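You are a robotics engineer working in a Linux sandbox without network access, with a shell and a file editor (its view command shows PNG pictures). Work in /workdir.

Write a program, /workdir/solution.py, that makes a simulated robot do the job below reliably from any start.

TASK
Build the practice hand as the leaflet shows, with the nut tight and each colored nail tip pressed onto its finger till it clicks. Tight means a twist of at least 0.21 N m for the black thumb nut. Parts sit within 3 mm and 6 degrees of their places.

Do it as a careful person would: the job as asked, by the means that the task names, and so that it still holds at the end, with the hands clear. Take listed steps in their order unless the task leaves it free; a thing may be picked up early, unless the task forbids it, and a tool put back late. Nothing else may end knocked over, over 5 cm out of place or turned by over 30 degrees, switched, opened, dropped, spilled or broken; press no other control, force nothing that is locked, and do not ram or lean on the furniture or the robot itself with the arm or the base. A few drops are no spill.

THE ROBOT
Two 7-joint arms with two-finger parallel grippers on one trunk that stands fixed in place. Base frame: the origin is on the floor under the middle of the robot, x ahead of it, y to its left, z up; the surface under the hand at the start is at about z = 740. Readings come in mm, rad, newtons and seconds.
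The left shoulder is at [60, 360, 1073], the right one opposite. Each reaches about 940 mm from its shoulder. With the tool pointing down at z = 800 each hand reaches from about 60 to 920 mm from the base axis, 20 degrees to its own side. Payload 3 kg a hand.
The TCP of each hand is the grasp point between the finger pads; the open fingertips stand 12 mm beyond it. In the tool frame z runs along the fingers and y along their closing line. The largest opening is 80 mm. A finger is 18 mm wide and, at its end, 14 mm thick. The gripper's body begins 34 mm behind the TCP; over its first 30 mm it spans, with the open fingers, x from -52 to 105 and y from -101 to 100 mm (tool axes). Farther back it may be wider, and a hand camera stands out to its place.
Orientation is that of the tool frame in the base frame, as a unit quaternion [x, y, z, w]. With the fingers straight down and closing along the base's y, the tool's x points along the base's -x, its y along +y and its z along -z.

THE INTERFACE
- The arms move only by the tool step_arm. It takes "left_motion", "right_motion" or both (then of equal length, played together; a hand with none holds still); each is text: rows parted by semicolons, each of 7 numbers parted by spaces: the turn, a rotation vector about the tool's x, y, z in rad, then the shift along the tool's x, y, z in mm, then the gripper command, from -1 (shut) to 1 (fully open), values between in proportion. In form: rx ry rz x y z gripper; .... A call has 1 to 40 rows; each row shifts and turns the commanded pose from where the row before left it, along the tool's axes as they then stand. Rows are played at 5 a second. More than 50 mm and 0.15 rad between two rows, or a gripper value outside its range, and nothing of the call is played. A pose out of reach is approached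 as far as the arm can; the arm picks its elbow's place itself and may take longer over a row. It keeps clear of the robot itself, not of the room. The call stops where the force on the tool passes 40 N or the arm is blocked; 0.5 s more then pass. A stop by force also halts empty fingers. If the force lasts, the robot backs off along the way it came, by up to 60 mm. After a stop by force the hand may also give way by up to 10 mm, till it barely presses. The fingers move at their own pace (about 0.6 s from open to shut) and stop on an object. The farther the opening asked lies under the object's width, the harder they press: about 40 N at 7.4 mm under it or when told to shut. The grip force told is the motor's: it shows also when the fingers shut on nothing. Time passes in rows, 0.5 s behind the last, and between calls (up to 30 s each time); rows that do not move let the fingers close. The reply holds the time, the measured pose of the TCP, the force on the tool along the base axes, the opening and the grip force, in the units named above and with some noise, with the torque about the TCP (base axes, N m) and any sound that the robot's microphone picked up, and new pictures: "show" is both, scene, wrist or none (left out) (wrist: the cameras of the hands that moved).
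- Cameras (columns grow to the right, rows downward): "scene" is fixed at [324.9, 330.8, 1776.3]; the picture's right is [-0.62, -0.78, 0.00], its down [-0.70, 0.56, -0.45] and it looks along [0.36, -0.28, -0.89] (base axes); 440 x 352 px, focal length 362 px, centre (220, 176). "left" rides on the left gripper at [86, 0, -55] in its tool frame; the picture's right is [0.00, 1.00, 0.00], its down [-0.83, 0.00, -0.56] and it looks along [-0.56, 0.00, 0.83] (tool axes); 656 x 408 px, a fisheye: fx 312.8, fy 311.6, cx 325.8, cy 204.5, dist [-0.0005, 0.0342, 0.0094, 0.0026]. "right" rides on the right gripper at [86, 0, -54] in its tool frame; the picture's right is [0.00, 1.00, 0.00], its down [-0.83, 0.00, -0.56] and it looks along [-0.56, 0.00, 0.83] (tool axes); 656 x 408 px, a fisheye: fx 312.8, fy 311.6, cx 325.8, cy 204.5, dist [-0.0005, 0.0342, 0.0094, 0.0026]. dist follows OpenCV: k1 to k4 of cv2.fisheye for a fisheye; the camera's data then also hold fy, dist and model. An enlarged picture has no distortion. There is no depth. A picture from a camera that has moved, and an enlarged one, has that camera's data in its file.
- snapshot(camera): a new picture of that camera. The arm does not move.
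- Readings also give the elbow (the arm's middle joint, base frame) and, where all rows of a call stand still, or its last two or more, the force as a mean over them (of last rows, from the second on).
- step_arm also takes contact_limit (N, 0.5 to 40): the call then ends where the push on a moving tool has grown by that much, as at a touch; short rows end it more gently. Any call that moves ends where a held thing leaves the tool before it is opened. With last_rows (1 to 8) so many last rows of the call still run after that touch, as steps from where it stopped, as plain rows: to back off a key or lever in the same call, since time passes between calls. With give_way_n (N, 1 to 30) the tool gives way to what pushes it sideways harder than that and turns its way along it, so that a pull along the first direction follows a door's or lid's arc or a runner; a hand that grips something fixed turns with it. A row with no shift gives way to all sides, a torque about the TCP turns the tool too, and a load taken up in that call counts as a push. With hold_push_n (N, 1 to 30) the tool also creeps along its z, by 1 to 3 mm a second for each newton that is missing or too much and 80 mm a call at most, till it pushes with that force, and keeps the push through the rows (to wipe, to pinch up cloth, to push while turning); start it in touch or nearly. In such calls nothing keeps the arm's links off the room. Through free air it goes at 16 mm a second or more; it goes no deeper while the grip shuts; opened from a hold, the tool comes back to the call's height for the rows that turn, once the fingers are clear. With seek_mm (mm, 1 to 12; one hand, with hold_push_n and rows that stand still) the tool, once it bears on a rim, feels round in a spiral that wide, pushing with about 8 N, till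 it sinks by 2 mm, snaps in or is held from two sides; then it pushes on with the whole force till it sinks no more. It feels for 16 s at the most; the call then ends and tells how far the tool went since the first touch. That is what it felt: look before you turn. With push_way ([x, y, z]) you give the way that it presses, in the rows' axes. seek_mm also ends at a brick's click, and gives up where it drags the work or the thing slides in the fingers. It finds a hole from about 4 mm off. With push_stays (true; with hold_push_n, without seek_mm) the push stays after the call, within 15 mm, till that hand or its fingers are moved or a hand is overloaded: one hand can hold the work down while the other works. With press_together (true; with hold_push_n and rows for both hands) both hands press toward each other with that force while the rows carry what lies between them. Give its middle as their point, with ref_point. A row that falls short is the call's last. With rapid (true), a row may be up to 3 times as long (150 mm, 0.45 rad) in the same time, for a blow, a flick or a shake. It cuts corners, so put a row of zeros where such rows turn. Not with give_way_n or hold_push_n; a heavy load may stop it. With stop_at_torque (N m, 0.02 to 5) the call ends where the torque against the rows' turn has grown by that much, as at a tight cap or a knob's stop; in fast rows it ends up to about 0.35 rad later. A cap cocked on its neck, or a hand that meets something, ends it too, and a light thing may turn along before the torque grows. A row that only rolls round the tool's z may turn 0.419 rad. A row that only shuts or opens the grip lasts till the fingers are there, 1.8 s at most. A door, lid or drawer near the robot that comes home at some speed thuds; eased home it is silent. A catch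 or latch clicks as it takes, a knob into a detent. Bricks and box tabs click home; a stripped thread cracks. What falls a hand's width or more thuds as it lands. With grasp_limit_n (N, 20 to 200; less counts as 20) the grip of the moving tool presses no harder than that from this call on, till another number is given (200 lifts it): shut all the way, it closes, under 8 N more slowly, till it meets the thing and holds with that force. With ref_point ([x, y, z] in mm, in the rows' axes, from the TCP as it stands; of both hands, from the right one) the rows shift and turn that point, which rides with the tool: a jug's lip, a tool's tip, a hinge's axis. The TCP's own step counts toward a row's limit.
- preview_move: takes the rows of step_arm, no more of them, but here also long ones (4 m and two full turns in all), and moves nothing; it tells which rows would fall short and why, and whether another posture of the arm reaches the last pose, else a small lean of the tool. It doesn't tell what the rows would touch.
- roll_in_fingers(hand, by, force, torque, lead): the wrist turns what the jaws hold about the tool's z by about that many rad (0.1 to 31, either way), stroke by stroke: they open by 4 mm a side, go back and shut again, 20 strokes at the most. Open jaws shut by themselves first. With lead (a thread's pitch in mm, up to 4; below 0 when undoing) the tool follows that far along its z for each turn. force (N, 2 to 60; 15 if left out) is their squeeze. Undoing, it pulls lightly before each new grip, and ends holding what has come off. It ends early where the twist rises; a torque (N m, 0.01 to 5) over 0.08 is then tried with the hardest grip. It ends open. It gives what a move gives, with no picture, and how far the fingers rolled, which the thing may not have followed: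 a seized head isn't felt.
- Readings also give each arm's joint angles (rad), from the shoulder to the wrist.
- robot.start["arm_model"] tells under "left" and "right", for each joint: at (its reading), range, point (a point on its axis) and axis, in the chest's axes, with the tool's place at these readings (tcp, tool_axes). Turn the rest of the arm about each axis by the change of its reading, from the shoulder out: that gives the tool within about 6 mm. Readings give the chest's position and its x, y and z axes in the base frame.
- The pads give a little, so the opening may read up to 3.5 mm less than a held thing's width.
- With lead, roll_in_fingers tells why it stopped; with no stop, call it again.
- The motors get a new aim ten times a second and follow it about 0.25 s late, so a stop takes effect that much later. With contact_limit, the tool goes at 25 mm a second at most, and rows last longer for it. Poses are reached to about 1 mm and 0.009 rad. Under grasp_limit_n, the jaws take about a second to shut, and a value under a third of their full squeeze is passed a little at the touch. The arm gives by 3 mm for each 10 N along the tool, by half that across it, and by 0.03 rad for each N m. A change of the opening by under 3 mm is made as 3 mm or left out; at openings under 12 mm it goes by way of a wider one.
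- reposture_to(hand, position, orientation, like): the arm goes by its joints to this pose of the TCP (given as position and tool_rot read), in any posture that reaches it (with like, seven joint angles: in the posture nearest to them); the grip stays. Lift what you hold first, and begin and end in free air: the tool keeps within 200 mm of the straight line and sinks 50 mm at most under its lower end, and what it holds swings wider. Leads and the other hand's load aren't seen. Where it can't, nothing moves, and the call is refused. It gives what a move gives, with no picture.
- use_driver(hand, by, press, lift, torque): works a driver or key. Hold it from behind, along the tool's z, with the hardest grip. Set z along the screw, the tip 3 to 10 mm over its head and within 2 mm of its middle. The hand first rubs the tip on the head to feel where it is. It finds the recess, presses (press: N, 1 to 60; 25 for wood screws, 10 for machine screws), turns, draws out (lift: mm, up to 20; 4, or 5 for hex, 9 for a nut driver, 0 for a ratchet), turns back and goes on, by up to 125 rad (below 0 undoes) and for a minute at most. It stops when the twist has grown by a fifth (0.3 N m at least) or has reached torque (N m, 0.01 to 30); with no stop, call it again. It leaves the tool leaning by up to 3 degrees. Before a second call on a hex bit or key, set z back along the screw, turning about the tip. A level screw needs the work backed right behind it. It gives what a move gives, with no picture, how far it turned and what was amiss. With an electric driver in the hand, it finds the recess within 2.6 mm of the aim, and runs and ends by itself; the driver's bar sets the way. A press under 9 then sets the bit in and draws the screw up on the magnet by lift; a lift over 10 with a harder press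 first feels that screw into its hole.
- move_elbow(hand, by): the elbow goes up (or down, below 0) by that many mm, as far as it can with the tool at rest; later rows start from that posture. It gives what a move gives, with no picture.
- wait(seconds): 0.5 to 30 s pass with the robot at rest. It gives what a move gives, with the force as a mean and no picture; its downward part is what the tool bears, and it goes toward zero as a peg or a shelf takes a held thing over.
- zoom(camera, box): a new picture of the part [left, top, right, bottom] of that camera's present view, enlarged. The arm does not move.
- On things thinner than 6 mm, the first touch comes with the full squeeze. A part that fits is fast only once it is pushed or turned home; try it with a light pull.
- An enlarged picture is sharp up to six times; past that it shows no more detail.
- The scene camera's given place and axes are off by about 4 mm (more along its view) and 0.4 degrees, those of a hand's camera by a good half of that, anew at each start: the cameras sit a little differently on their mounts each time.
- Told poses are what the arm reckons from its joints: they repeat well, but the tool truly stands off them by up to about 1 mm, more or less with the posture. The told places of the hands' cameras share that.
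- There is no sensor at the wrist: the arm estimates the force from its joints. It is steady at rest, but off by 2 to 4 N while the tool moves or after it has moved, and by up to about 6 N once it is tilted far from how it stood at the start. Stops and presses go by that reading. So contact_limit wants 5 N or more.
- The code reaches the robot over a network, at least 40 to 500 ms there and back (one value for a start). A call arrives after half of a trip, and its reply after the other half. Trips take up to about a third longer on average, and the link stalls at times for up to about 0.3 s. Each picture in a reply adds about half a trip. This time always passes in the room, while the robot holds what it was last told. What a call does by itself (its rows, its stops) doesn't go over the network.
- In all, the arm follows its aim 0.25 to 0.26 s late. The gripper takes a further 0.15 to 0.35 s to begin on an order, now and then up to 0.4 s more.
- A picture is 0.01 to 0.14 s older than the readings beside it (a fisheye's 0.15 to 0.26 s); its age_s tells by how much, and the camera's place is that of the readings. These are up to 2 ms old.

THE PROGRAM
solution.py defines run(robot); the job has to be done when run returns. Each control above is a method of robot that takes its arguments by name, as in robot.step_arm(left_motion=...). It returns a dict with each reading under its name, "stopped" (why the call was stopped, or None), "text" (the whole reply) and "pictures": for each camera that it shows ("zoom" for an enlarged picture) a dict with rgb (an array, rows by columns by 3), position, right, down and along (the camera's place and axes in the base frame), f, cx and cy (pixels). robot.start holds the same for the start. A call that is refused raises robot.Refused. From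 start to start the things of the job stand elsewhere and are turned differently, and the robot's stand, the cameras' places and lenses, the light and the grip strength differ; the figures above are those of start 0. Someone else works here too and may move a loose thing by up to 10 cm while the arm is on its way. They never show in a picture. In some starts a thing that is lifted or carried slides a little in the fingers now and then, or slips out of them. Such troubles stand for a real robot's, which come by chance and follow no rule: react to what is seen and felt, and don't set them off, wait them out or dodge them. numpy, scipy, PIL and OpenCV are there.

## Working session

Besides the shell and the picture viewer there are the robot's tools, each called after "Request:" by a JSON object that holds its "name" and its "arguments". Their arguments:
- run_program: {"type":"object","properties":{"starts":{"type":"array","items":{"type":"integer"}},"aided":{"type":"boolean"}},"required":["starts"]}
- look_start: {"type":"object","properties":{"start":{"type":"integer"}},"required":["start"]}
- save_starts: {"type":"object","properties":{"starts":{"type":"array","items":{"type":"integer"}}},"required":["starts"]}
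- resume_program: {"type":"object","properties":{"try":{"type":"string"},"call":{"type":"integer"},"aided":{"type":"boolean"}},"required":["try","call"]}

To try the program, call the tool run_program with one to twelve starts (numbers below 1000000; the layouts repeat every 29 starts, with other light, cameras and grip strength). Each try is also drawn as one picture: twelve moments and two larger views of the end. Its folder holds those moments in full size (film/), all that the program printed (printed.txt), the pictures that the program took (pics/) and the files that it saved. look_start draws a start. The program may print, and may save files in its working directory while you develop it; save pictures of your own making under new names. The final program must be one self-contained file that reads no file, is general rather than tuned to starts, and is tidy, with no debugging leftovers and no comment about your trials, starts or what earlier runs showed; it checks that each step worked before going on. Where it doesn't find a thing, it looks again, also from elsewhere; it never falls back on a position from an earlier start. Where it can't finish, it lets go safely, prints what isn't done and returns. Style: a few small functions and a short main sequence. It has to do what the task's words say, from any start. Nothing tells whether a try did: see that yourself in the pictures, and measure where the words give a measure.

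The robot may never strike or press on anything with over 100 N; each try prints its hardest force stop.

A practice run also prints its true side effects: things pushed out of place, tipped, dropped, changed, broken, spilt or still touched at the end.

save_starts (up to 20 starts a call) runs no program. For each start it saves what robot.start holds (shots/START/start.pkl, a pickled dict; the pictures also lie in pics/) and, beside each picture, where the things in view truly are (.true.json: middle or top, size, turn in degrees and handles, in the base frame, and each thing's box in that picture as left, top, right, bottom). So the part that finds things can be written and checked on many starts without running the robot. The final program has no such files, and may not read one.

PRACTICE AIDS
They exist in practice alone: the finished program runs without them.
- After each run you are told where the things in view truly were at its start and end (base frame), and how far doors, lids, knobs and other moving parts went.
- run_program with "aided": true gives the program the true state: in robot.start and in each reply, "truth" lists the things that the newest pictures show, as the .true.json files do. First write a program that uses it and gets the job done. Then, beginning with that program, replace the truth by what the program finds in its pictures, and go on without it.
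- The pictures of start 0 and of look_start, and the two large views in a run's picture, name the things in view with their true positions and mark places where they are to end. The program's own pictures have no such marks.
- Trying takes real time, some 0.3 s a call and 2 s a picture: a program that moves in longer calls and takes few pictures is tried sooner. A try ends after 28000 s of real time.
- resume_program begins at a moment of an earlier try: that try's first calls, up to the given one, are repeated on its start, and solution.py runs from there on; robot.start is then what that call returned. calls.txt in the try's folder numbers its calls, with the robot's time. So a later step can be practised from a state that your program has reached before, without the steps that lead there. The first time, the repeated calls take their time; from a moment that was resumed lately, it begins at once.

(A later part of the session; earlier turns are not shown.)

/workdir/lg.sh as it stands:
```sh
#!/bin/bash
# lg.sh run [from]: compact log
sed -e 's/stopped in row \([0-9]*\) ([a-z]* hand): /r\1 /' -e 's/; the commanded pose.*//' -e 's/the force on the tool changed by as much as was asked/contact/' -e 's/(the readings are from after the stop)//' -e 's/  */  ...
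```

```bash
cd /workdir && cat src/f_bench.py
```

```text
# ---------------------------------------------------------------- the bench: what lies where, and getting about

PARTS = ['palm', *FINGERS, 'cover', 'nut', *NAILS]
ROLLS = {'palm': (0,), 'cover': (0,), 'nut': (0, 90, 180), **dict.fromkeys(FINGERS, range(0, 360, 45)),
         **dict.fromkeys(NAILS, (0, 180))}   # to try on a fallen part
LOOSE_HEIGHT = 30   # no loose part stands higher
OUTLOOKS = (0, 0), (110, -130), (-60, -60)   # shifts of the parked arms, to see the table from elsewhere


def centre(body):
    return apply(body.pose, body.shape.middle)


def outline(body):
    return apply(body.pose, body.shape.cloud)


def around(point, radius):
    return [(max(low, at - radius), min(high, at + radius)) for at, (low, high) in zip(point, WORK_AREA)]


def likeliest(hits):
    return [pose for _, pose in sorted(hits, key=lambda hit: -hit[0])]


def variants(name, pose):
    """The pose, and others near it that the part's colours leave open."""
    if name in ('palm', 'cover'):
        return [pose @ frame(x, y) for x, y in product((0, -10, 10), repeat=2)]
    return [pose @ SHAPES[name].turned(rz=turn) for turn in ((0, -9, 9) if name in FINGERS else range(0, 360, 30))]


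def best_fit(view, shape, poses, doubt, others):
    """The body that suits the picture best when fitted from each of these poses, or None."""
    bodies = [Body(shape, pose, doubt) for pose in poses]
    for body in bodies:
        locate(view, [body, *others])
    return max(bodies, key=lambda body: body.support, default=None)


def socket_shows(view, nail):
    """Whether the picture has a dark hole where this nail tip's socket is."""
    pixels = (view.pixels(apply(nail.pose, circle(0, radius, 0))).astype(np.float32) for radius in (1.2, 4))
    hole, face = (cv2.remap(view.rgb, ring[None], None, cv2.INTER_LINEAR).mean() for ring in pixels)
    log('  socket %.2f'%(hole/face)) #D
    return bool(hole < .75 * face)


def fit_lying(view, name, pose, roll, slant, others):
    """The part near this level pose, if it lies about so rolled and slanted."""
    shape, doubt = SHAPES[name], (2.5, 2.5, 2.5, 10, 6, 8 if name in NAILS else 4)
    starts = [start @ shape.turned(ry=slant) @ shape.rolled(roll) for start in variants(name, pose)]
    return best_fit(view, shape, [best_fit(view, shape, starts, doubt, others).pose], (1, 1, 2.5, 8, 3, 2), others)


def fit_any_way_up(view, name, pose, others):
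    """The part near this pose, however it has rolled or leans; one that seems nearly level is taken to be level."""
    fits = {roll: fit_lying(view, name, pose, roll, 0, others) for roll in ROLLS[name]}
    roll = 180 * socket_shows(view, fits[180]) if name in NAILS else max(fits, key=lambda roll: fits[roll].support)
    shape, part = SHAPES[name], fits[roll]
    for slant in (25, -25):
        if part.support < .93:
            rival = fit_lying(view, name, pose, roll, slant, others)
            part = rival if rival.support > max(part.support + .06, .85) else part
    tilt = np.degrees(np.cross(part.pose[:3, 2], (0, 0, np.sign(part.pose[2, 2]))))
    if norm(tilt) > (14 if name in NAILS else 4):
        return part
    flat = best_fit(view, shape, [frame(*centre(part), *tilt) @ frame(*-centre(part)) @ part.pose], (1, 1, 2.5, .01, .01, 2), others)
    return flat if flat.support > part.support - .12 else part


def triangulate(part, first, second, twin, floors, table):
    """Settles how far the part lies from the first view by its twin in the second; close over a floor, it lies on that."""
    eye, other_eye = first.camera[:3, 3], second.camera[:3, 3]
    sight = centre(part) - eye
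    farther = np.linalg.lstsq(np.column_stack([sight, other_eye - centre(twin)]), other_eye - eye)[0][0] - 1
    points = outline(part) + farther * sight
    foot = points[points[:, 2] < points[:, 2].min() + 2].mean(0)
    under = (norm((floors - foot)[:, :2], axis=1) < 5) & (floors[:, 2] < foot[2] + 10)
    gap = points[:, 2].min() - floors[under, 2].max(initial=table)
    log('  gap %.1f'%gap,vector(inv(part.pose)@twin.pose)[3:]) #D
    part.pose = frame(*sight * (farther - (abs(gap) < 5) * gap / sight[2])) @ part.pose


def colour_shows(view, part):
    """Whether the picture has the part's main colour where the part is taken to be."""
    pixels = view.pixels(outline(part))[None].astype(np.float32)
    log('  colour %.2f'%cv2.remap(view.colours[part.shape.marks[0][0]], pixels, None, cv2.INTER_LINEAR).mean()) #D
    return cv2.remap(view.colours[part.shape.marks[0][0]], pixels, None, cv2.INTER_LINEAR).mean() > .15


def overlaps(part, other):
    """Whether more than a corner of the part would lie inside the other body."""
    points = apply(inv(other.pose), outline(part))
    depth = np.min([(points @ hull.equations[:, :3].T + hull.equations[:, 3]).max(1) for hull in other.shape.hulls], axis=0)
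    return np.mean(depth < -3) > .1


class Bench:
    def __init__(self, robot):
        self.arms = [Arm(robot, 'left'), Arm(robot, 'right')]
        self.table = 740
        self.placed = {}                  # the leaflet, the rack, the stand and the parts built in so far
        self.guesses = {}                 # where each loose part may lie, the likeliest pose first
        self.upset = set()                # the parts that may not stand upright
        self.clutter = np.zeros((0, 3))   # points just over the table where something lies
        self.fumbles = 0                  # how many grasps in a row have come to nothing
        self.misses = Counter()           # how often each part has not gone in

    def known(self, but=None):
        """The things in place, as bodies that a fit leaves where they are."""
        return [Body(body.shape, body.pose) for name, body in self.placed.items() if name != but]

    def assembly(self):
        """Points on the rack, the stand and all that is built on that."""
        return np.vstack([outline(body) for name, body in self.placed.items() if name != 'leaflet'])

    def anchor(self, view, hiders):
        """Moves the assembly to where this picture shows the stand: an arm's errors differ from posture to posture."""
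        stand = Body(SHAPES['stand'], self.placed['stand'].pose, (1.5, 1.5, 1.5, .01, .01, .4))
        locate(view, [stand, *hiders, *self.known('stand')])
        change = stand.pose @ inv(self.placed['stand'].pose)
        for name in set(self.placed) - {'leaflet', 'rack'} if stand.support > .6 else ():
            self.placed[name].pose = change @ self.placed[name].pose

    def headroom(self, arm, pose, points):
        """How far the gripper has to rise from this pose for it and its load to pass over what is under them."""
        lifts = [0]
        for piece in (*jaw_boxes(arm.opening), *GRIPPER_BODY, *([outline(arm.held)] if arm.held else [])):
            corners = apply(pose, piece)
            low, high = corners.min(0), corners.max(0)
            under = np.all((points[:, :2] > low[:2] - 25) & (points[:, :2] < high[:2] + 25), axis=1)
            lifts.append(points[under, 2].max(initial=self.table + LOOSE_HEIGHT) + 10 - low[2])
        return max(lifts)

    def cramped(self, arm, places):
        """How far these places are too near the leaflet, or too far from the shoulder, to turn the gripper freely."""
        ahead = apply(inv(self.placed['leaflet'].pose), places)
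        return np.maximum(ahead[:, 0] - ahead[:, 2] / 2 + 105, norm((places - arm.shoulder)[:, :2], axis=1) - 780)

    def detour(self, arm, start, end):
        """Stops on a way that takes the load over as little but bare table as it can."""
        corners = np.array([start[:2], end[:2], (400, -550), (800, 550)])
        stops = np.vstack([start[:3], end[:3], grid(*zip(corners.min(0), corners.max(0)), start[2], 25)])
        things = np.vstack([self.clutter, self.assembly()])
        busy = KDTree(things[:, :2]).query(stops[:, :2])[0] < np.ptp(arm.held.shape.cloud[:, 0]) / 3 + 20
        close = KDTree(self.assembly()[:, :2]).query(stops[:, :2])[0] < 80
        cost = 1 + 2 * close + 8 * busy + 80 * (self.cramped(arm, stops) > 0)
        lengths = distance_matrix(stops[:, :2], stops[:, :2]) + .01
        _, onward = dijkstra(lengths * (lengths < 60) * (cost + cost[:, None]), indices=1, return_predecessors=True)
        way = [0]
        while way[-1] != 1:
            way.append(onward[way[-1]])
        return [np.r_[stops[k, :2], stop[2:]] for k, stop in zip(way, np.linspace(start, end, len(way)))]

    def travel(self, arm, goal):
        """Takes the gripper over everything to the goal."""
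        for other in self.arms:
            if other is not arm:
                self.park(other)
        ends = [arm.stop(arm.pose), arm.stop(goal)]
        for end in ends:
            end[0] -= np.clip(self.cramped(arm, end[None, :3])[0], 0, 200)
        step, points = 20 if arm.held else 40, self.assembly()
        route = [arm.pose, *arm.path(arm.pose, [*(self.detour(arm, *ends) if arm.held else ends), arm.stop(goal)], step)]
        if not arm.move(*(raised(pose, self.headroom(arm, pose, points)) for pose in route), goal, step=step + 5):
            raise Lost(f'the {arm.side} arm was stopped on its way')

    def park(self, arm, shift=(0, 0)):
        home = frame(460 + shift[0], (420 + shift[1]) * arm.outward, self.table + 350)
        if norm(arm.pose[:3, 3] - home[:3, 3]) > 20:
            up = raised(arm.pose, max(0, self.table + 150 - arm.pose[2, 3]))
            arm.move(up, frame(min(0, 660 - up[0, 3])) @ up, home, step=48)
            arm.straighten()

    def look(self, arm):
        view = arm.snapshot()
        view.colours = colour_maps(view, self.table)
        return view

    def note_clutter(self, view, area, bodies):
        points = grid(*area, self.table + 9, 3)
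        points = points[in_sight(view, points, bodies, 3)]
        column, row = view.pixels(points).round().astype(int).T
        low, high = np.transpose(area)
        outside = np.any((self.clutter[:, :2] < low) | (self.clutter[:, :2] > high), axis=1)
        self.clutter = np.vstack([self.clutter[outside], points[view.colours['table'][row, column] < .2]])

    def survey(self, shift):
        """Looks over the table with both hands' cameras, and tells whether the stand and the leaflet are known."""
        for arm in self.arms:
            self.park(arm, shift)
        looks = [(self.look(arm), arm.jaws()) for arm in self.arms]
        for name, height, yaws, doubt in (('leaflet', 0, range(-36, 37, 3), (4, 15, .1, .1, .3, 2)),
                                          ('stand', STAND_HEIGHT, range(0, 360, 4), (5, 7, 1, .01, .01, 2))):
            if name not in self.placed:
                fits = [best_fit(view, SHAPES[name], [pose], doubt, [jaws]) for view, jaws in looks
                        for _, pose in spot([view], SHAPES[name], self.table + height, self.known(), yaws=yaws)]
                best = max(fits, key=lambda body: body.support, default=None)
                if best is None or best.support < .7:
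                    return False
                self.placed[name] = best
        for name in set(PARTS) - set(self.placed):
            height = self.table + POST_HEIGHT * (name in NAILS)
            self.guesses[name] = likeliest(hit for view, jaws in looks
                                           for hit in spot([view], SHAPES[name], height, [jaws, *self.known()]))
        for (view, jaws), side in zip(looks, ((0, WORK_AREA[1][1]), (WORK_AREA[1][0], 0))):
            self.note_clutter(view, (WORK_AREA[0], side), [jaws, *self.known()])
        return True

    def calibrate(self, arm, turn):
        """Finds how the camera sits on the gripper, from the jaws and from the stand seen from two sides."""
        stand, scenes = self.placed['stand'], []
        arm.mount.pose = CAMERA
        for yaw, opening in ((0, 80), (-120 * arm.outward, 40)):
            arm.opening = opening
            self.travel(arm, frame(*apply(stand.pose, (-40, 10, 120)), rz=yaw + turn * arm.outward))
            view, jaws = arm.zoom(), arm.jaws()
            seen = Body(jaws.shape, view.gripper, (2.5, 2.5, 2.5, 0, 0, 0))
            locate(view, [seen])
            arm.mount.pose = inv(seen.pose) @ view.camera
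            jaws.pose, stand.doubt = view.gripper, (3, 3, 2, .01, .01, 1)
            locate(view, [stand, jaws])
            scenes.append((view, [stand, jaws]))
        arm.mount.doubt = (3, 3, 3, .25, .25, .25)
        for _ in range(2):
            fit(scenes, {stand: stand.pose, arm.mount: CAMERA})
        self.table = stand.pose[2, 3] - STAND_HEIGHT
        log('cal',arm.side,vector(inv(CAMERA)@arm.mount.pose),vector(stand.pose),stand.support,seen.support) #D
        return min(stand.support, seen.support) > .6

    def vantage(self, point):
        """Takes the nearer arm to where its camera looks down on the point."""
        arm = min(self.arms, key=lambda arm: norm(point[:2] - arm.shoulder[:2]))
        way = (arm.shoulder - point) * (1, 1, 0) / norm((arm.shoulder - point)[:2])
        for back in range(0, 200, 15):
            pose = frame(*back * way) @ frame(point[0] - 25, point[1], self.table + 150)
            if arm.spare_reach(pose) > 0 and not collides(pose, 80, outline(self.placed['leaflet']), 20):
                break
        arm.opening = 80
        self.travel(arm, pose)
        return arm

    def inspect(self, name, guess):
        """Looks from near by for a part that stands upright round where it was thought to be."""
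        shape, point = SHAPES[name], apply(guess, SHAPES[name].middle)
        arm = self.vantage(point)
        view, area, others = self.look(arm), around(point, 130), [arm.jaws(), *self.known()]
        for _, pose in spot([view], shape, guess[2, 3], others, area)[:2]:
            near = arm.zoom(apply(pose, shape.cloud))
            part = best_fit(near, shape, variants(name, pose), (2, 2, .5, .01, .01, 8 if name in NAILS else 3), others)
            if part.support > (.85 if name in NAILS else .6):
                self.note_clutter(view, area, [part, *others])
                return part
        return None

    def whereabouts(self, name, guess, views):
        """Level poses near which a fallen part may lie: where its colours show, the lower the likelier, and under the guess."""
        shape, plain, things = SHAPES[name], [copy(view) for view in views], self.assembly()
        for view in plain:
            view.colours = {**view.colours, 'table': 1 - view.colours[shape.marks[0][0]]}
        area, poses = around(apply(guess, shape.middle), 130), []
        for pose in likeliest((merit - height / 300, pose) for height in range(0, 56, 6)
                              for merit, pose in spot(plain, shape, self.table + height, self.known(), area)):
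            if all(norm((pose - other)[:2, 3]) > 25 for other in poses):
                poses.append(pose)
        under = KDTree(apply(guess, shape.cloud)[:, :2]).query(things[:, :2])[0] < 3
        floor = np.percentile([*things[under, 2], self.table], 93)   # thin pins do not hold it up
        return [*poses[:3], frame(*guess[:2, 3], floor, rz=heading(guess))]

    def examine(self, name, guess):
        """Looks from two places for a part that may have fallen and lie any way up on anything."""
        shape, point = SHAPES[name], apply(guess, SHAPES[name].middle)
        arm = self.vantage(point)
        first, views, fits = arm.pose, [self.look(arm)], []
        hiders = [Body(body.shape, raised(body.pose, -3)) for body in self.known()]   # what it lies on does not hide it
        arm.move(frame(y=np.copysign(75, arm.shoulder[1] - first[1, 3])) @ first)
        views.append(self.look(arm))
        for pose in self.whereabouts(name, guess, views):
            if all(part.support < .75 for part, _ in fits):
                near = arm.zoom(apply(pose, shape.cloud))
                part = fit_any_way_up(near, name, pose, [arm.jaws(), *hiders])
                if part.support > .55 and colour_shows(views[1], part):
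                    fits.append((part, near))
        arm.move(first)
        floors = np.vstack([outline(body) for thing, body in self.placed.items() if thing in ('stand', 'rack')])
        for part, near in sorted(fits, key=lambda pair: -pair[0].support):
            again, sight = arm.zoom(outline(part)), centre(part) - near.camera[:3, 3]
            depths = [frame(*share * sight) @ part.pose for share in (0, -.06, .06, -.12, .12)]
            twin = best_fit(again, shape, depths, (3, 3, 3, 2, 2, 2), [arm.jaws(), *hiders])
            triangulate(part, near, again, twin, floors, self.table)
            log('EXAMINE',name,vector(part.pose),'sup %.2f %.2f'%(part.support,twin.support),[k for k,b in self.placed.items() if overlaps(part,b)]); truth(name,part.pose) #D
            possible = outline(part)[:, 2].min() > self.table - 4 and not any(overlaps(part, body) for body in self.known())
            if possible and part.support * twin.support > .42:
                self.note_clutter(views[0], around(point, 130), [part, arm.jaws(), *self.known()])
                return part
        return None

    def on_post(self, name, part):
        return name in NAILS and part.pose[2, 2] > .9 and abs(part.pose[2, 3] - self.table - POST_HEIGHT) < 2.5

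    def note_rack(self, nail):
        """Takes the rack to lie under a nail tip on a post: the nearest post, or at first the middle one."""
        along = (inv(self.placed.get('rack', nail).pose) @ nail.pose)[1, 3]
        post = np.clip(round(along / POST_SPACING), -2, 2)
        self.placed['rack'] = Body(SHAPES['rack'], nail.pose @ frame(0, -post * POST_SPACING, -POST_HEIGHT))
        log('RACK',post,along,vector(self.placed['rack'].pose)) #D

    def find(self, name):
        for shift in (None, *OUTLOOKS):
            if shift is not None:
                self.survey(shift)
                self.guesses[name].append(self.placed['stand'].pose @ frame(-50))
                self.upset.add(name)
            while self.guesses[name]:
                part = (self.examine if name in self.upset else self.inspect)(name, self.guesses[name].pop(0))
                if part:
                    self.guesses[name].insert(0, part.pose)
                    if self.on_post(name, part):
                        self.note_rack(part)
                    return part
        raise Failed('it is nowhere to be seen')
```

```bash
cd /workdir && ./lg.sh 043_start126 | sed -n 610,690p | cut -c1-190; cat mz.py | head -30
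```

```text
[509] INJECT pink 1 [10.42 14.23 18.56 -0.13 -0.06 -4.33] [536.33 -9.01 798.03 -0. -0.46 -9.98]
[510] LOST pink it slipped out of the jaws
[516] best v133 pink of 12 at [539.06 -5.89 766.25 -0.18 0.13 17.09] sup 1.00
[516] best v133 pink of 1 at [538.96 -5.96 766.39 -0.13 0.24 17.14] sup 1.00
[516] best v133 pink of 12 at [538. -7.04 772.16 177.28 23.63 11.41] sup 0.74
[516] best v133 pink of 1 at [538.04 -7.01 772.08 177.44 23.61 11.77] sup 0.72
[516] socket 1.02
[516] best v133 pink of 1 at [539.08 -5.88 766.24 -0. 0. 17.1 ] sup 1.00
[516] colour 0.65
[518] best v134 pink of 5 at [537.73 -5.04 767.28 -0.14 1.1 17.37] sup 1.00
[518] gap -1.9 [0.02 1.11 0.27]
[518] EXAMINE pink [539.08 -5.88 766.25 -0. 0. 17.1 ] sup 1.00 1.00 []
[518] TRUTH pink mine-true [-1.11 -0.79 0.07] yaw 0.1 tilt 0 true [534.0, -7.0, 770.0] -73.0 [766.0, 773.0]
[518] DRAG pink right press 2 pose [521.7 -3.16 787.8 -23.51 30.64 72.37] way [-38.64 10.35 0. ] margin 3.3
[520] right cl6 t 1262.2 [521.9, -2.6, 787.6] F [-0.2, -1.5, 1.3] w 0.0 STOP r10 contact
[520] touch [ 0.2 0.56 -0.2 ]
[521] dragged [-39. 11.46 -2.8 ] [0.9, -0.9, -0.9]
[528] best v135 pink of 12 at [511.96 -5.08 747.52 -18.77 3.03 -18.48] sup 0.97
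[528] best v135 pink of 1 at [511.73 -5.04 747.53 -20.82 4.36 -18.3 ] sup 0.98
[528] best v135 pink of 12 at [510.84 -2.83 753.73 167.54 -22.16 11.86] sup 0.78
[528] best v135 pink of 1 at [510.75 -2.73 754.03 166.44 -22.01 12.65] sup 0.78
[528] socket 1.07
[528] colour 0.71
[530] best v136 pink of 5 at [516.95 -7.34 736.15 -19.65 5.01 -17.72] sup 0.86
[530] gap -10.5 [1.03 0.7 0.74]
[530] EXAMINE pink [514.95 -7.25 742.32 -20.82 4.36 -18.3 ] sup 0.98 0.86 ['stand']
[530] TRUTH pink mine-true [ 6.32 -0.88 -8.01] yaw -34.5 tilt 63 true [503.0, -3.0, 754.0] -74.0 [740.0, 767.0]
[536] best v137 pink of 12 at [509.45 1.87 748.93 5.49 12.05 36.03] sup 0.89
[536] best v137 pink of 1 at [509.21 1.66 749.27 5.3 12.74 36.12] sup 0.92
[536] best v137 pink of 12 at [509.39 0.69 756.01 167.07 50.69 5.91] sup 0.83
[536] best v137 pink of 1 at [509.09 0.29 756.96 167.06 50.33 6.19] sup 0.79
[536] socket 1.06
[536] best v137 pink of 12 at [509.53 2.4 746.72 6.02 15.73 36.48] sup 0.90
[536] best v137 pink of 1 at [509.46 2.12 747.8 6.05 14.28 36.2 ] sup 0.88
[536] best v137 pink of 12 at [ 500.8 -6.52 748.78 -32.5 -1.81 -124.73] sup 0.79
[536] best v137 pink of 1 at [ 500.74 -6.66 748.72 -33.97 -0.54 -124.15] sup 0.77
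[536] best v137 pink of 1 at [509.63 0.6 753.38 0.05 0.12 34.09] sup 0.77
[536] colour 0.81
[538] best v138 pink of 5 at [517.69 6.23 725.43 4.87 12.41 36.49] sup 0.89
[538] gap -5.0 [-0.53 -0.16 0.32]
[538] EXAMINE pink [510.91 3.39 745.21 5.3 12.74 36.12] sup 0.92 0.89 ['stand']
[538] TRUTH pink mine-true [ 3.73 2.48 -3.93] yaw 20.3 tilt 63 true [503.0, -3.0, 754.0] -74.0 [740.0, 767.0]
[544] best v139 pink of 12 at [791.49 155.24 757.19 -0. -24.01 158.9 ] sup 0.68
[544] best v139 pink of 1 at [792.43 156.21 756.85 -2.29 -45.48 156.07] sup 0.74
[544] best v139 pink of 12 at [790.38 155.79 764.59 30.6 166.27 1.36] sup 0.44
[544] best v139 pink of 1 at [790.2 155.92 764.98 29.74 165.25 0.31] sup 0.44
[544] socket 1.02
[544] best v139 pink of 12 at [801.43 148.96 753.83 12.91 12.43 -25.07] sup 0.62
[544] best v139 pink of 1 at [801.35 149.17 754.19 14.89 10.21 -24.47] sup 0.60
[544] best v139 pink of 12 at [790.25 154.04 756.18 34.85 1.33 164.85] sup 0.75
[544] best v139 pink of 1 at [790.49 153.84 755.71 35.02 1. 165.26] sup 0.77
[544] colour 0.00
[550] best v140 pink of 12 at [790.72 154.59 758.29 -0.67 9.51 149.18] sup 0.46
[550] best v140 pink of 1 at [790.61 154.61 758.61 1.79 19.45 150.15] sup 0.50
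[550] best v140 pink of 12 at [789. 154.53 766.29 -6.19 166.97 42.63] sup 0.59
[550] best v140 pink of 1 at [788.49 153.01 767.27 -8.68 160.26 64.79] sup 0.54
[550] socket 1.00
[550] best v140 pink of 12 at [798.14 144.81 754.16 6.17 12.67 -45.13] sup 0.52
[550] best v140 pink of 1 at [798.24 144.67 754.23 6.04 11.79 -45.41] sup 0.51
[550] best v140 pink of 12 at [790.32 154.86 761.94 13. -55.72 106.12] sup 0.53
[550] best v140 pink of 1 at [790.63 155. 762.49 9.63 -58.46 108.28] sup 0.58
[557] best v141 pink of 12 at [ 964.73 -455.79 766.29 -5.12 16.11 -76.64] sup 0.65
[557] best v141 pink of 1 at [ 964.57 -455.86 766.46 -5.37 15.83 -76.98] sup 0.65
[557] best v141 pink of 12 at [ 963.98 -454.51 772.1 117.17 -92.45 -42.59] sup 0.61
[557] best v141 pink of 1 at [ 964.34 -453.14 771.89 119.6 -97.14 -40.71] sup 0.53
[557] socket 1.00
[557] best v141 pink of 12 at [ 966.79 -447.31 764.44 -2.8 29.49 24.47] sup 0.74
[557] best v141 pink of 1 at [ 966.8 -446.93 764.04 -0.2 30.43 22.51] sup 0.79
[557] best v141 pink of 12 at [ 957.89 -445.45 769.15 40.18 11.66 122.56] sup 0.84
[557] best v141 pink of 1 at [ 958. -445.43 769.06 40.12 11.69 122.27] sup 0.85
[557] colour 0.74
[559] best v142 pink of 5 at [ 984. -450.65 744.83 41.51 13.23 124.49] sup 0.71
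[559] gap 17.1 [1.92 0.24 2.17]
[559] EXAMINE pink [ 961.19 -447.05 766.28 40.12 11.69 122.27] sup 0.85 0.71 []
[559] TRUTH pink mine-true [ 463.37 -449.48 12.8 ] yaw 110.7 tilt 63 true [503.0, -3.0, 754.0] -74.0 [740.0, 767.0]
[559] EXC Failed('there is no way to get at it') @ run:1650 > insist:1516 > build_in:1484 > pick:1338 > draw_out:1274
import cv2,glob,numpy as np,sys
d,a,b=sys.argv[1],int(sys.argv[2]),int(sys.argv[3])
fs=[f for f in sorted(glob.glob('runs/%s/pics/*_zoom.png'%d)) if a<=int(f.split('/')[-1][:3])<=b]
ims=[]
for f in fs:
    im=cv2.imread(f)[::-1,::-1]; im=cv2.resize(im,(320,320)); cv2.putText(im,f[-12:-9],(3,16),0,.6,(0,255,255),2); ims.append(im)
while len(ims)%5: ims.append(np.zeros_like(ims[0]))
cv2.imwrite('v/m.png',np.vstack([np.hstack(ims[i:i+5]) for i in range(0,len(ims),5)])); print(len(fs))
```

```bash
cd /workdir && ./lg.sh 043_start129 | sed -n 527,600p | cut -c1-190; ./lg.sh 043_start128 | sed -n 547,682p | grep -v "best v" | cut -c1-190
```

```text
[412] INJECT purple -1 [ 8.98 -13.04 17.74 0.16 0.2 12.78] [592.6 26.19 796.62 0.46 0.46 23.32]
[413] LOST purple it slipped out of the jaws
[418] best v109 purple of 12 at [599.01 24.52 764.5 0.26 -1.49 -3.03] sup 1.00
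[418] best v109 purple of 1 at [598.8 24.65 764.79 0.18 -1.24 -3.13] sup 1.00
[418] best v109 purple of 12 at [ 597.76 25.52 770.28 -178.77 2.82 -11.65] sup 0.80
[418] best v109 purple of 1 at [ 597.58 25.62 770.51 -178.75 2.94 -11.88] sup 0.80
[418] socket 1.04
[418] best v109 purple of 1 at [598.04 25.1 765.75 0. -0. -3.59] sup 1.00
[418] colour 0.72
[420] best v110 purple of 5 at [596.54 24.43 767.32 -0.71 1.24 -3.94] sup 1.00
[420] gap -1.7 [-0.75 1.22 -0.35]
[420] EXAMINE purple [597.84 25.23 766.06 0. -0. -3.59] sup 1.00 1.00 []
[420] TRUTH purple mine-true [-0.63 0.64 -0.11] yaw 0.4 tilt 0 true [592.0, 25.0, 770.0] -94.0 [766.0, 773.0]
[420] DRAG purple right press 2 pose [571.39 19.15 784.59 0. 0. 90. ] way [-34.64 -20. 0. ] margin 3.3
[423] right cl6 t 1132.3 [571.7, 19.2, 784.0] F [0.4, -0.5, 1.9] w 0.0 STOP r10 contact
[423] touch [ 0.31 0.05 -0.59]
[424] dragged [-34.19 -19.35 -2.89] [0.5, 0.2, 1.2]
[431] best v111 purple of 12 at [564.89 6.42 744.91 -5.08 2.26 -25.71] sup 1.00
[431] best v111 purple of 1 at [564.25 6.77 744.55 -7.74 7.05 -24.07] sup 0.99
[431] best v111 purple of 12 at [561.45 10.17 756.23 168.76 -31.56 10.77] sup 0.80
[431] best v111 purple of 1 at [560.56 11. 758.48 165.62 -30.14 12.64] sup 0.85
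[431] socket 1.06
[431] best v111 purple of 1 at [563.95 7.77 747.26 -0.04 0.04 -23.35] sup 0.89
[431] colour 0.76
[433] best v112 purple of 5 at [568.96 4.77 736.39 0.59 1.09 -25.08] sup 0.82
[433] gap -10.1 [ 0.41 1.15 -1.74]
[433] EXAMINE purple [568.43 4.89 739.6 -0.04 0.04 -23.35] sup 0.89 0.82 ['stand']
[433] TRUTH purple mine-true [ 8.49 -3.54 -10.57] yaw -22.3 tilt 64 true [554.0, 11.0, 754.0] -91.0 [740.0, 767.0]
[438] best v113 purple of 12 at [562.76 6.38 745.48 14.06 6.1 -37.96] sup 0.93
[438] best v113 purple of 1 at [562.8 5.92 745.11 6.98 8.26 -37.15] sup 0.92
[438] best v113 purple of 12 at [562.06 8.74 755.05 166.99 -44.98 0.43] sup 0.82
[438] best v113 purple of 1 at [561.86 9.04 755.54 164.13 -44.38 -0.01] sup 0.82
[438] socket 1.07
[438] best v113 purple of 12 at [561.33 6.5 746.12 -16.23 20.9 -32.04] sup 0.98
[438] best v113 purple of 1 at [561.29 6.67 746.62 -16.44 20.27 -31.99] sup 1.00
[438] colour 0.79
[440] best v114 purple of 5 at [569.03 1.28 722.9 -16.55 20.09 -32.21] sup 1.00
[440] gap -7.1 [-0.02 -0.16 -0.25]
[440] EXAMINE purple [564.53 2.86 738.6 -16.44 20.27 -31.99] sup 1.00 1.00 ['stand']
[440] TRUTH purple mine-true [ 6.94 -3.88 -10.35] yaw -31.5 tilt 64 true [554.0, 11.0, 754.0] -91.0 [740.0, 767.0]
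[445] best v115 purple of 12 at [831.2 232.05 754.02 -7.14 6.49 -8.07] sup 0.62
[445] best v115 purple of 1 at [831.23 231.22 753.52 -12.55 8.06 -10.01] sup 0.53
[445] best v115 purple of 12 at [ 828.02 227.88 760.2 -158.55 47.05 -6.41] sup 0.47
[445] best v115 purple of 1 at [ 828.16 227.89 760.12 -157.43 46.82 -5.22] sup 0.49
[445] socket 1.11
[445] best v115 purple of 12 at [827.72 232.49 753.03 -2.63 22.97 -13.45] sup 0.71
[445] best v115 purple of 1 at [827.8 232.72 754.02 -2.84 20.97 -13.19] sup 0.71
[445] best v115 purple of 12 at [815.76 237.79 757.92 46.83 1.75 140.65] sup 0.69
[445] best v115 purple of 1 at [815.59 237.9 758.03 48.01 2.22 140.41] sup 0.72
[451] best v116 purple of 12 at [819.48 228.12 753.76 -1.2 3.62 164.7 ] sup 0.52
[451] best v116 purple of 1 at [819.37 228.18 753.92 -0.54 4.05 164.48] sup 0.50
[451] best v116 purple of 12 at [ 832.36 219.66 765.58 85.9 -128.94 -28.33] sup 0.45
[451] best v116 purple of 1 at [ 833.26 219.72 766.31 80.42 -123.97 -36.73] sup 0.52
[451] socket 1.00
[451] best v116 purple of 12 at [832.34 218.94 755.86 31.85 21.97 -75.5 ] sup 0.37
[451] best v116 purple of 1 at [832.42 219.07 755.46 22.19 35.73 -69.92] sup 0.38
[451] best v116 purple of 12 at [834.44 222.92 756.63 8.45 -36.88 -9.37] sup 0.53
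[451] best v116 purple of 1 at [834.41 222.63 756.59 10.71 -37.63 -8.96] sup 0.45
[451] best v116 purple of 1 at [818.91 228.52 754.73 -0. 0. 164.52] sup 0.49
[460] best v117 purple of 12 at [563.82 5.93 745.13 -10.01 6.14 -25.41] sup 0.95
[460] best v117 purple of 1 at [563.54 6.14 745.44 -11.59 7.13 -24.96] sup 0.94
[460] best v117 purple of 12 at [561.46 9.18 755.57 166.99 -33.98 11.87] sup 0.82
[460] best v117 purple of 1 at [560.74 9.82 757.2 165.38 -33.46 14.51] sup 0.84
[460] socket 1.04
[460] best v117 purple of 1 at [563.32 7.06 747.78 -0.11 0.07 -25.35] sup 0.94
[460] colour 0.76
[462] best v118 purple of 5 at [570.17 5.27 735.79 -0.33 -0.29 -24.09] sup 0.97
[462] gap -8.6 [-0.14 -0.4 1.26]
[462] EXAMINE purple [565.45 5.53 744.26 -0.11 0.07 -25.35] sup 0.94 0.97 ['stand']
[462] TRUTH purple mine-true [ 5.6 -2.69 -5.91] yaw -24.4 tilt 64 true [554.0, 11.0, 754.0] -91.0 [740.0, 767.0]
[467] best v119 purple of 12 at [562.82 8.06 747.58 3.11 4.79 -23.62] sup 0.93
[467] best v119 purple of 1 at [562.19 8.08 748.35 -6.05 7.42 -22.65] sup 0.92
[467] best v119 purple of 12 at [561.27 9.84 756.27 167.58 -30.93 11.24] sup 0.79
[467] best v119 purple of 1 at [560.44 10.62 758.4 165.73 -29.41 13.34] sup 0.86
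[451] INJECT pink 1 [ 9.03 13.11 17.63 0.02 -0.02 -3.24] [635.94 -10.44 796.87 -0. -0.57 -9.4 ]
[452] LOST pink it slipped out of the jaws
[458] socket 1.33
[465] socket 0.99
[465] colour 0.00
[471] socket 1.14
[471] colour 0.00
[477] socket 1.03
[483] socket 0.97
[483] colour 0.00
[492] socket 0.65
[493] socket 1.00
[500] socket 1.31
[500] colour 0.33
[502] gap -3.9 [ 0.1 0.34 -1.25]
[502] EXAMINE pink [653.74 -9.42 770.29 -34.71 12.64 145.34] sup 0.97 0.93 []
[502] TRUTH pink mine-true [-1.74 -1.3 3.67] yaw 166.1 tilt 113 true [659.0, -10.0, 773.0] -107.0 [764.0, 782.0]
[502] DRAG pink left press 2 pose [657.09 -11.94 795.09 -17.65 23. 73.52] way [-38.64 10.35 0. ] margin 3.3
[505] left cl6 t 1307.2 [656.6, -12.2, 793.7] F [-0.1, 0.4, -1.1] w 0.0 STOP r10 contact
[505] touch [-0.49 -0.26 -1.39]
[506] dragged [-39.29 10.34 -3.09] [1.4, -0.2, -2.2]
[513] socket 0.52
[513] colour 0.24
[515] gap -0.9 [-0.15 0.98 3.8 ]
[515] EXAMINE pink [651.65 -9.67 775.36 27.34 165.68 45.41] sup 0.78 0.71 []
[515] TRUTH pink mine-true [-0.53 -0.94 0.2 ] yaw 175.1 tilt 127 true [659.0, -9.0, 772.0] -108.0 [763.0, 781.0]
[515] DRAG pink left press 2 pose [639.15 -4.85 791.77 -17.65 23. 73.52] way [-38.64 10.35 0. ] margin 3.3
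[518] left cl6 t 1350.0 [638.7, -5.4, 790.1] F [-2.0, 0.5, 3.1] w 0.0 STOP None {}
[518] touch [-0.45 -0.55 -1.67]
[519] dragged [-39.25 10.05 -5.07] [0.5, -0.6, -0.6]
[525] socket 1.14
[525] colour 0.37
[526] socket 0.56
[526] colour 0.36
[528] gap -9.8 [ 0.33 -0.02 0.35]
[528] EXAMINE pink [655.59 -14.77 765.94 -6.88 154.04 8.51] sup 1.00 0.96 ['stand']
[528] TRUTH pink mine-true [ 4.03 -4.9 -5.67] yaw 48.3 tilt 148 true [659.0, -9.0, 771.0] -111.0 [763.0, 778.0]
[529] gap 1.1 [-0.49 0.4 -2.18]
[529] EXAMINE pink [666.93 -11.36 766.7 -0.04 -0. -6.44] sup 0.71 0.68 []
[529] TRUTH pink mine-true [ 1.49 -1.63 -0.48] yaw 14.6 tilt 148 true [659.0, -9.0, 771.0] -111.0 [763.0, 778.0]
[529] EXC Failed('there is no way to get at it') @ run:1650 > insist:1516 > build_in:1484 > pick:1338 > draw_out:1274
```

```bash
cd /workdir && cat dev.py; cat t41.py; ./lg.sh 042_start117 | sed -n 679,760p | grep -E "best v.*of 5|EXAMINE|TRUTH" | cut -c1-170; sed -n 1,75p src/b_shapes.py
```

```text
import glob,pickle,json,time,sys,os
for f in sorted(glob.glob('/workdir/src/[a-w]_*.py')): exec(compile(open(f).read(),f,'exec'))
np.set_printoptions(precision=2,suppress=True,linewidth=200)
def log(*a): pass
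def truth(*a): pass
def ld(f): return pickle.load(open(f,'rb'))
def mk(f,mount=None):
    p=ld(f); v=View(p,p['pose'][:3,3] if 'pose' in p else p['tcp'],mount or Body(None,CAMERA.copy())); v.name=f; return v
def draw(v,bodies,marks=False):
    im=np.ascontiguousarray(np.asarray(v.picture['rgb'])[:,:,::-1]).copy()
    for b in bodies:
        if not (b.shape.lines or b.shape.solids): continue
        for u in v.pixels(apply(b.pose,edges(v,b,bodies)[0])): cv2.circle(im,(int(u[0]*16),int(u[1]*16)),14,(0,255,0) if any(b.doubt) else (255,255,0),-1,cv2.LINE_AA,4)
    im=im[::-1,::-1].copy(); cv2.putText(im,getattr(v,'name','')[-30:]+' '+' '.join('%.2f'%b.support for b in bodies if any(b.doubt)),(3,14),0,.55,(0,255,255),1); return im
def show(ims,cols=3,f='v/m.png',s=1):
    H=max(i.shape[0] for i in ims);W=max(i.shape[1] for i in ims)
    M=np.zeros((H*((len(ims)+cols-1)//cols),W*cols,3),np.uint8)
    for k,i in enumerate(ims): M[k//cols*H:k//cols*H+i.shape[0],k%cols*W:k%cols*W+i.shape[1]]=i
    cv2.imwrite(f,cv2.resize(M,None,fx=s,fy=s,interpolation=cv2.INTER_AREA))
TN={'palm':'practice hand palm','cover':'practice hand cover','nut':'black thumb nut','thumb':'practice thumb',**{k:'practice %s finger'%k for k in('index','middle','ring','little')},**{c:c+' nail tip' for c in NAILS}}
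def true_pose(T,n):
    t=T[TN[n]]; c=t['centre']; yaw=t['yaw']+90; s=SHAPES[n]; V=np.vstack(s.solids+s.blocks); m=(V.min(0)+V.max(0))/2
    return frame(c[0],c[1],758 if n in NAILS else 740,rz=yaw)@frame(-m[0],-m[1])
def jawmount(d,s):
    v=mk(d+'/jawz_%s.pkl'%s); b=Body(jaws_shape(v.picture['width']),v.gripper.copy(),(3,3,3,.01,.01,.01)); locate(v,[b]); return Body(None,inv(b.pose)@v.gripper@CAMERA)
def pic(f,mount=None):
    """View from a run's pics/NNN_x.png"""
    p=json.load(open(f[:-4]+'.json')); p['rgb']=cv2.imread(f)[:,:,::-1]
    cam=np.eye(4); cam[:3,:3]=Rotation.from_matrix(np.column_stack([p[a] for a in('right','down','along')])).as_matrix(); cam[:3,3]=p['position']
    v=View(p,(cam@inv(CAMERA))[:3,3],Body(None,CAMERA.copy() if mount is None else mount)); v.name=f; return v
def bench_from(f,start=5):
    s=ld(f)
    class R: pass
    R.start=ld('shots/%d/start.pkl'%start)
    b=Bench(R); b.table=s['table']; b.placed={k:Body(SHAPES[k],p) for k,p in s['placed'].items()}; b.guesses=s['guesses']; b.clutter=s['clutter']
    for a,(m,o,h) in zip(b.arms,s['arms']): a.mount.pose=m; a.opening=o; a.held=h and Body(SHAPES[h[0]],h[1])
    return b
def vload(d,n,k=-1,before=False):
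    s=ld('%s/v%03d.pkl'%(d,n)); p=dict(s['pic']); p['rgb']=cv2.imread('%s/v%03d.png'%(d,n))[:,:,::-1]
    v=View(p,s['gripper'][:3,3],Body(Shape(),s['mount'])); v.name='%s v%d %s'%(d[-12:],n,s['tag'])
    bs=[]
    for nm,p0,p1,db,sup,op in s['fits'][k]:
        b=Body(jaws_shape(op) if nm=='jaws' else SHAPES[nm],p0 if before else p1,db,sup); b.name=nm; bs.append(b)
    return v,bs
from dev import *
import dev
cases=[('042_start110','purple','pink',[587.85,148.01,766.65,0,0,155.65]),('042_start112','orange','purple',[604.83,-75.17,766.64,0,0,25.89]),('042_start116','orange','purple',[603.06,74.04,766.23,0,0,-153.79])]
for d,st,name,vec in cases:
    b=bench_from('runs/%s/state_%s.pkl'%(d,st)); part=Body(SHAPES[name],frame(*vec)); pts=obstacles(b,part); cloud=outline(part)
    near=pts[(norm(pts[:,:2]-centre(part)[:2],axis=1)<70)&(pts[:,2]>766)]
    spots=apply(part.pose,part.shape.middle+np.outer((0,-8,8),(1,0,0)))
    tops=[frame(*s[:2],cloud[KDTree(cloud[:,:2]).query(s[:2],12)[1],2].max()) for s in spots]
    shift=open_shifts(b,name,part,pts)[0]; print(d,shift)
    for lean in (0,20,28,35):
        res=[]
        for k,top in enumerate(tops):
          for sg,pitch,yaw,side in product((1,-1),(18,27,36,45),range(-165,181,15),(1,-1)):
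            pose=top@frame(rz=yaw)@frame(rx=sg*lean)@frame(ry=side*pitch)@frame(-side*7,sg*12,TIP)
            if lowest(pose,GRIPPER_BODY)<b.table+9 or max(a.spare_reach(pose) for a in b.arms)<0: continue
            m=1e9
            for sh in (0,.125,.3,.5):
                loc=apply(inv(frame(*sh*shift)@pose),near)
                m=min(m,min(np.maximum(p.min(0)-loc,loc-p.max(0)).max(1).min() for p in jaw_boxes(0)))
            if m>-1.5 and not collides(pose,0,pts[norm(pts[:,:2]-centre(part)[:2],axis=1)>50],5): res.append((round(m,1),k,sg,side*pitch,yaw))
        res.sort(reverse=True); print('  lean',lean,[tuple(map(float,r)) for r in res[:2]],'| pitch<=36',[tuple(map(float,r)) for r in res if abs(r[3])<=36][:1],flush=True)
[621] best v152 pink of 5 at [623.85 -51.64 749.63 -0.49 -0.13 20.08] sup 0.79
[621] EXAMINE pink [620.98 -51.27 753.19 0. -0. 21.95] sup 0.96 0.79 ['stand']
[621] TRUTH pink mine-true [ 6.97 4.31 -6.98] yaw 20.0 tilt 71 true [608.0, -58.0, 764.0] -88.0 [750.0, 778.0]
[628] best v154 pink of 5 at [620.74 -50.37 747.2 8.91 13.79 28.62] sup 0.66
[628] EXAMINE pink [618.65 -50.19 752.95 8.58 13.42 29.26] sup 0.96 0.66 ['stand']
[628] TRUTH pink mine-true [ 6.16 4.26 -6.18] yaw 27.4 tilt 71 true [608.0, -58.0, 764.0] -88.0 [750.0, 778.0]
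[635] best v156 pink of 5 at [619.13 -49.63 749.36 6.81 17.25 32.14] sup 0.60
[635] EXAMINE pink [617.31 -51.31 753.31 9.02 15.87 29.39] sup 0.98 0.60 ['stand']
[635] TRUTH pink mine-true [ 5.05 3.13 -5.63] yaw 27.6 tilt 71 true [608.0, -58.0, 764.0] -88.0 [750.0, 778.0]
[642] best v158 pink of 5 at [618.3 -48.95 749.45 6.62 17.06 32.1 ] sup 0.64
[642] EXAMINE pink [617.31 -50.75 753.23 8.32 15.74 30.24] sup 0.97 0.64 ['stand']
[642] TRUTH pink mine-true [ 5.07 3.66 -5.7 ] yaw 28.5 tilt 71 true [608.0, -58.0, 764.0] -88.0 [750.0, 778.0]
[649] best v160 pink of 5 at [618.83 -49.35 748.33 5.9 19.15 32.9 ] sup 0.70
[649] EXAMINE pink [616.92 -50.79 753.46 8.23 17.63 30.64] sup 1.00 0.70 ['stand']
[649] TRUTH pink mine-true [ 4.88 3.63 -5.31] yaw 28.9 tilt 71 true [608.0, -58.0, 764.0] -88.0 [750.0, 778.0]


# ---------------------------------------------------------------- shapes (z = 0 is a part's underside)

@dataclass
class Finger:
    colour: str     # of its T and of its slot's floor
    nail: str       # colour of the nail tip that it gets
    slot: tuple     # x, y and direction of its slot's mouth in the palm
    splay: float    # angle between its T and its body
    length: float
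    radius: float

    @property
    def peg(self):
        return 3.3 - self.length


FINGERS = {
    'index': Finger('blue', 'red', (-46, 31.5, 0), -22, 65.7, 8.7),
    'thumb': Finger('white', 'teal', (-6, 43, -90), 32, 51.9, 9.3),
    'little': Finger('black', 'orange', (-46, -31.5, 0), 27, 53.9, 8.0),
    'ring': Finger('yellow', 'purple', (-46, -10.5, 0), 10, 67.7, 8.7),
    'middle': Finger('green', 'pink', (-46, 10.5, 0), -6, 73.9, 8.7),
}
NAILS = {finger.nail: name for name, finger in FINGERS.items()}
PALM_TOP, COVER_TOP, NUT_HEIGHT, STUD_TOP, PAD_TOP, NAIL_BED = 18, 31, 16, 43.5, 4.5, 12.5
STAND_HEIGHT, POST_HEIGHT, POST_SPACING = 22, 18.2, 45


@dataclass
class Shape:
    lines: list = field(default_factory=list)    # polylines along sharp edges
    solids: list = field(default_factory=list)   # convex pieces whose outlines show
    blocks: list = field(default_factory=list)   # convex pieces that only hide things
    marks: list = field(default_factory=list)    # (colour, points): how it looks from above

    def __post_init__(self):
        self.hulls = [ConvexHull(piece) for piece in self.solids + self.blocks]

    @cached_property
    def cloud(self):
        """Points all over the surface, to keep the gripper away from."""
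        points = []
        for hull in self.hulls:
            step = max(3, np.ptp(hull.points, axis=0).max() / 30)
            for triangle in hull.points[hull.simplices]:
                n = int(np.ptp(triangle, axis=0).max() / step) + 1
                points.append(np.array([(a, b, n - a - b) for a in range(n + 1) for b in range(n + 1 - a)]) @ triangle / n)
        points = np.vstack(points)
        return points[np.unique(np.round(points / 2), axis=0, return_index=True)[1]]

    @cached_property
    def middle(self):
        return (self.cloud.min(0) + self.cloud.max(0)) / 2

    def rolled(self, angle):
        """The turn about its long axis."""
        return frame(z=self.middle[2], rx=angle) @ frame(z=-self.middle[2])

    def turned(self, **turn):
        """A turn about its middle."""
        return frame(*self.middle, **turn) @ frame(*-self.middle)


def level(xy, z):
    return np.c_[np.array(xy, float), np.full(len(xy), z)]


def circle(x, radius, z, n=32):
    turn = np.linspace(0, 2 * np.pi, n + 1)
    return level(np.c_[x + radius * np.cos(turn), radius * np.sin(turn)], z)


def lathe(x, *profile):
```

```bash
cd /workdir && python3 - <<'EOF'
import cv2,numpy as np
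ims=[cv2.resize(cv2.imread(f)[::-1,::-1],(400,400)) for f in ['runs/043_start126/v135.png','runs/043_start126/v136.png','runs/043_start129/v111.png','runs/043_start129/v112.png']]
cv2.imwrite('v/m.png',np.hstack(ims))
EOF
```

```text
(no output)
```

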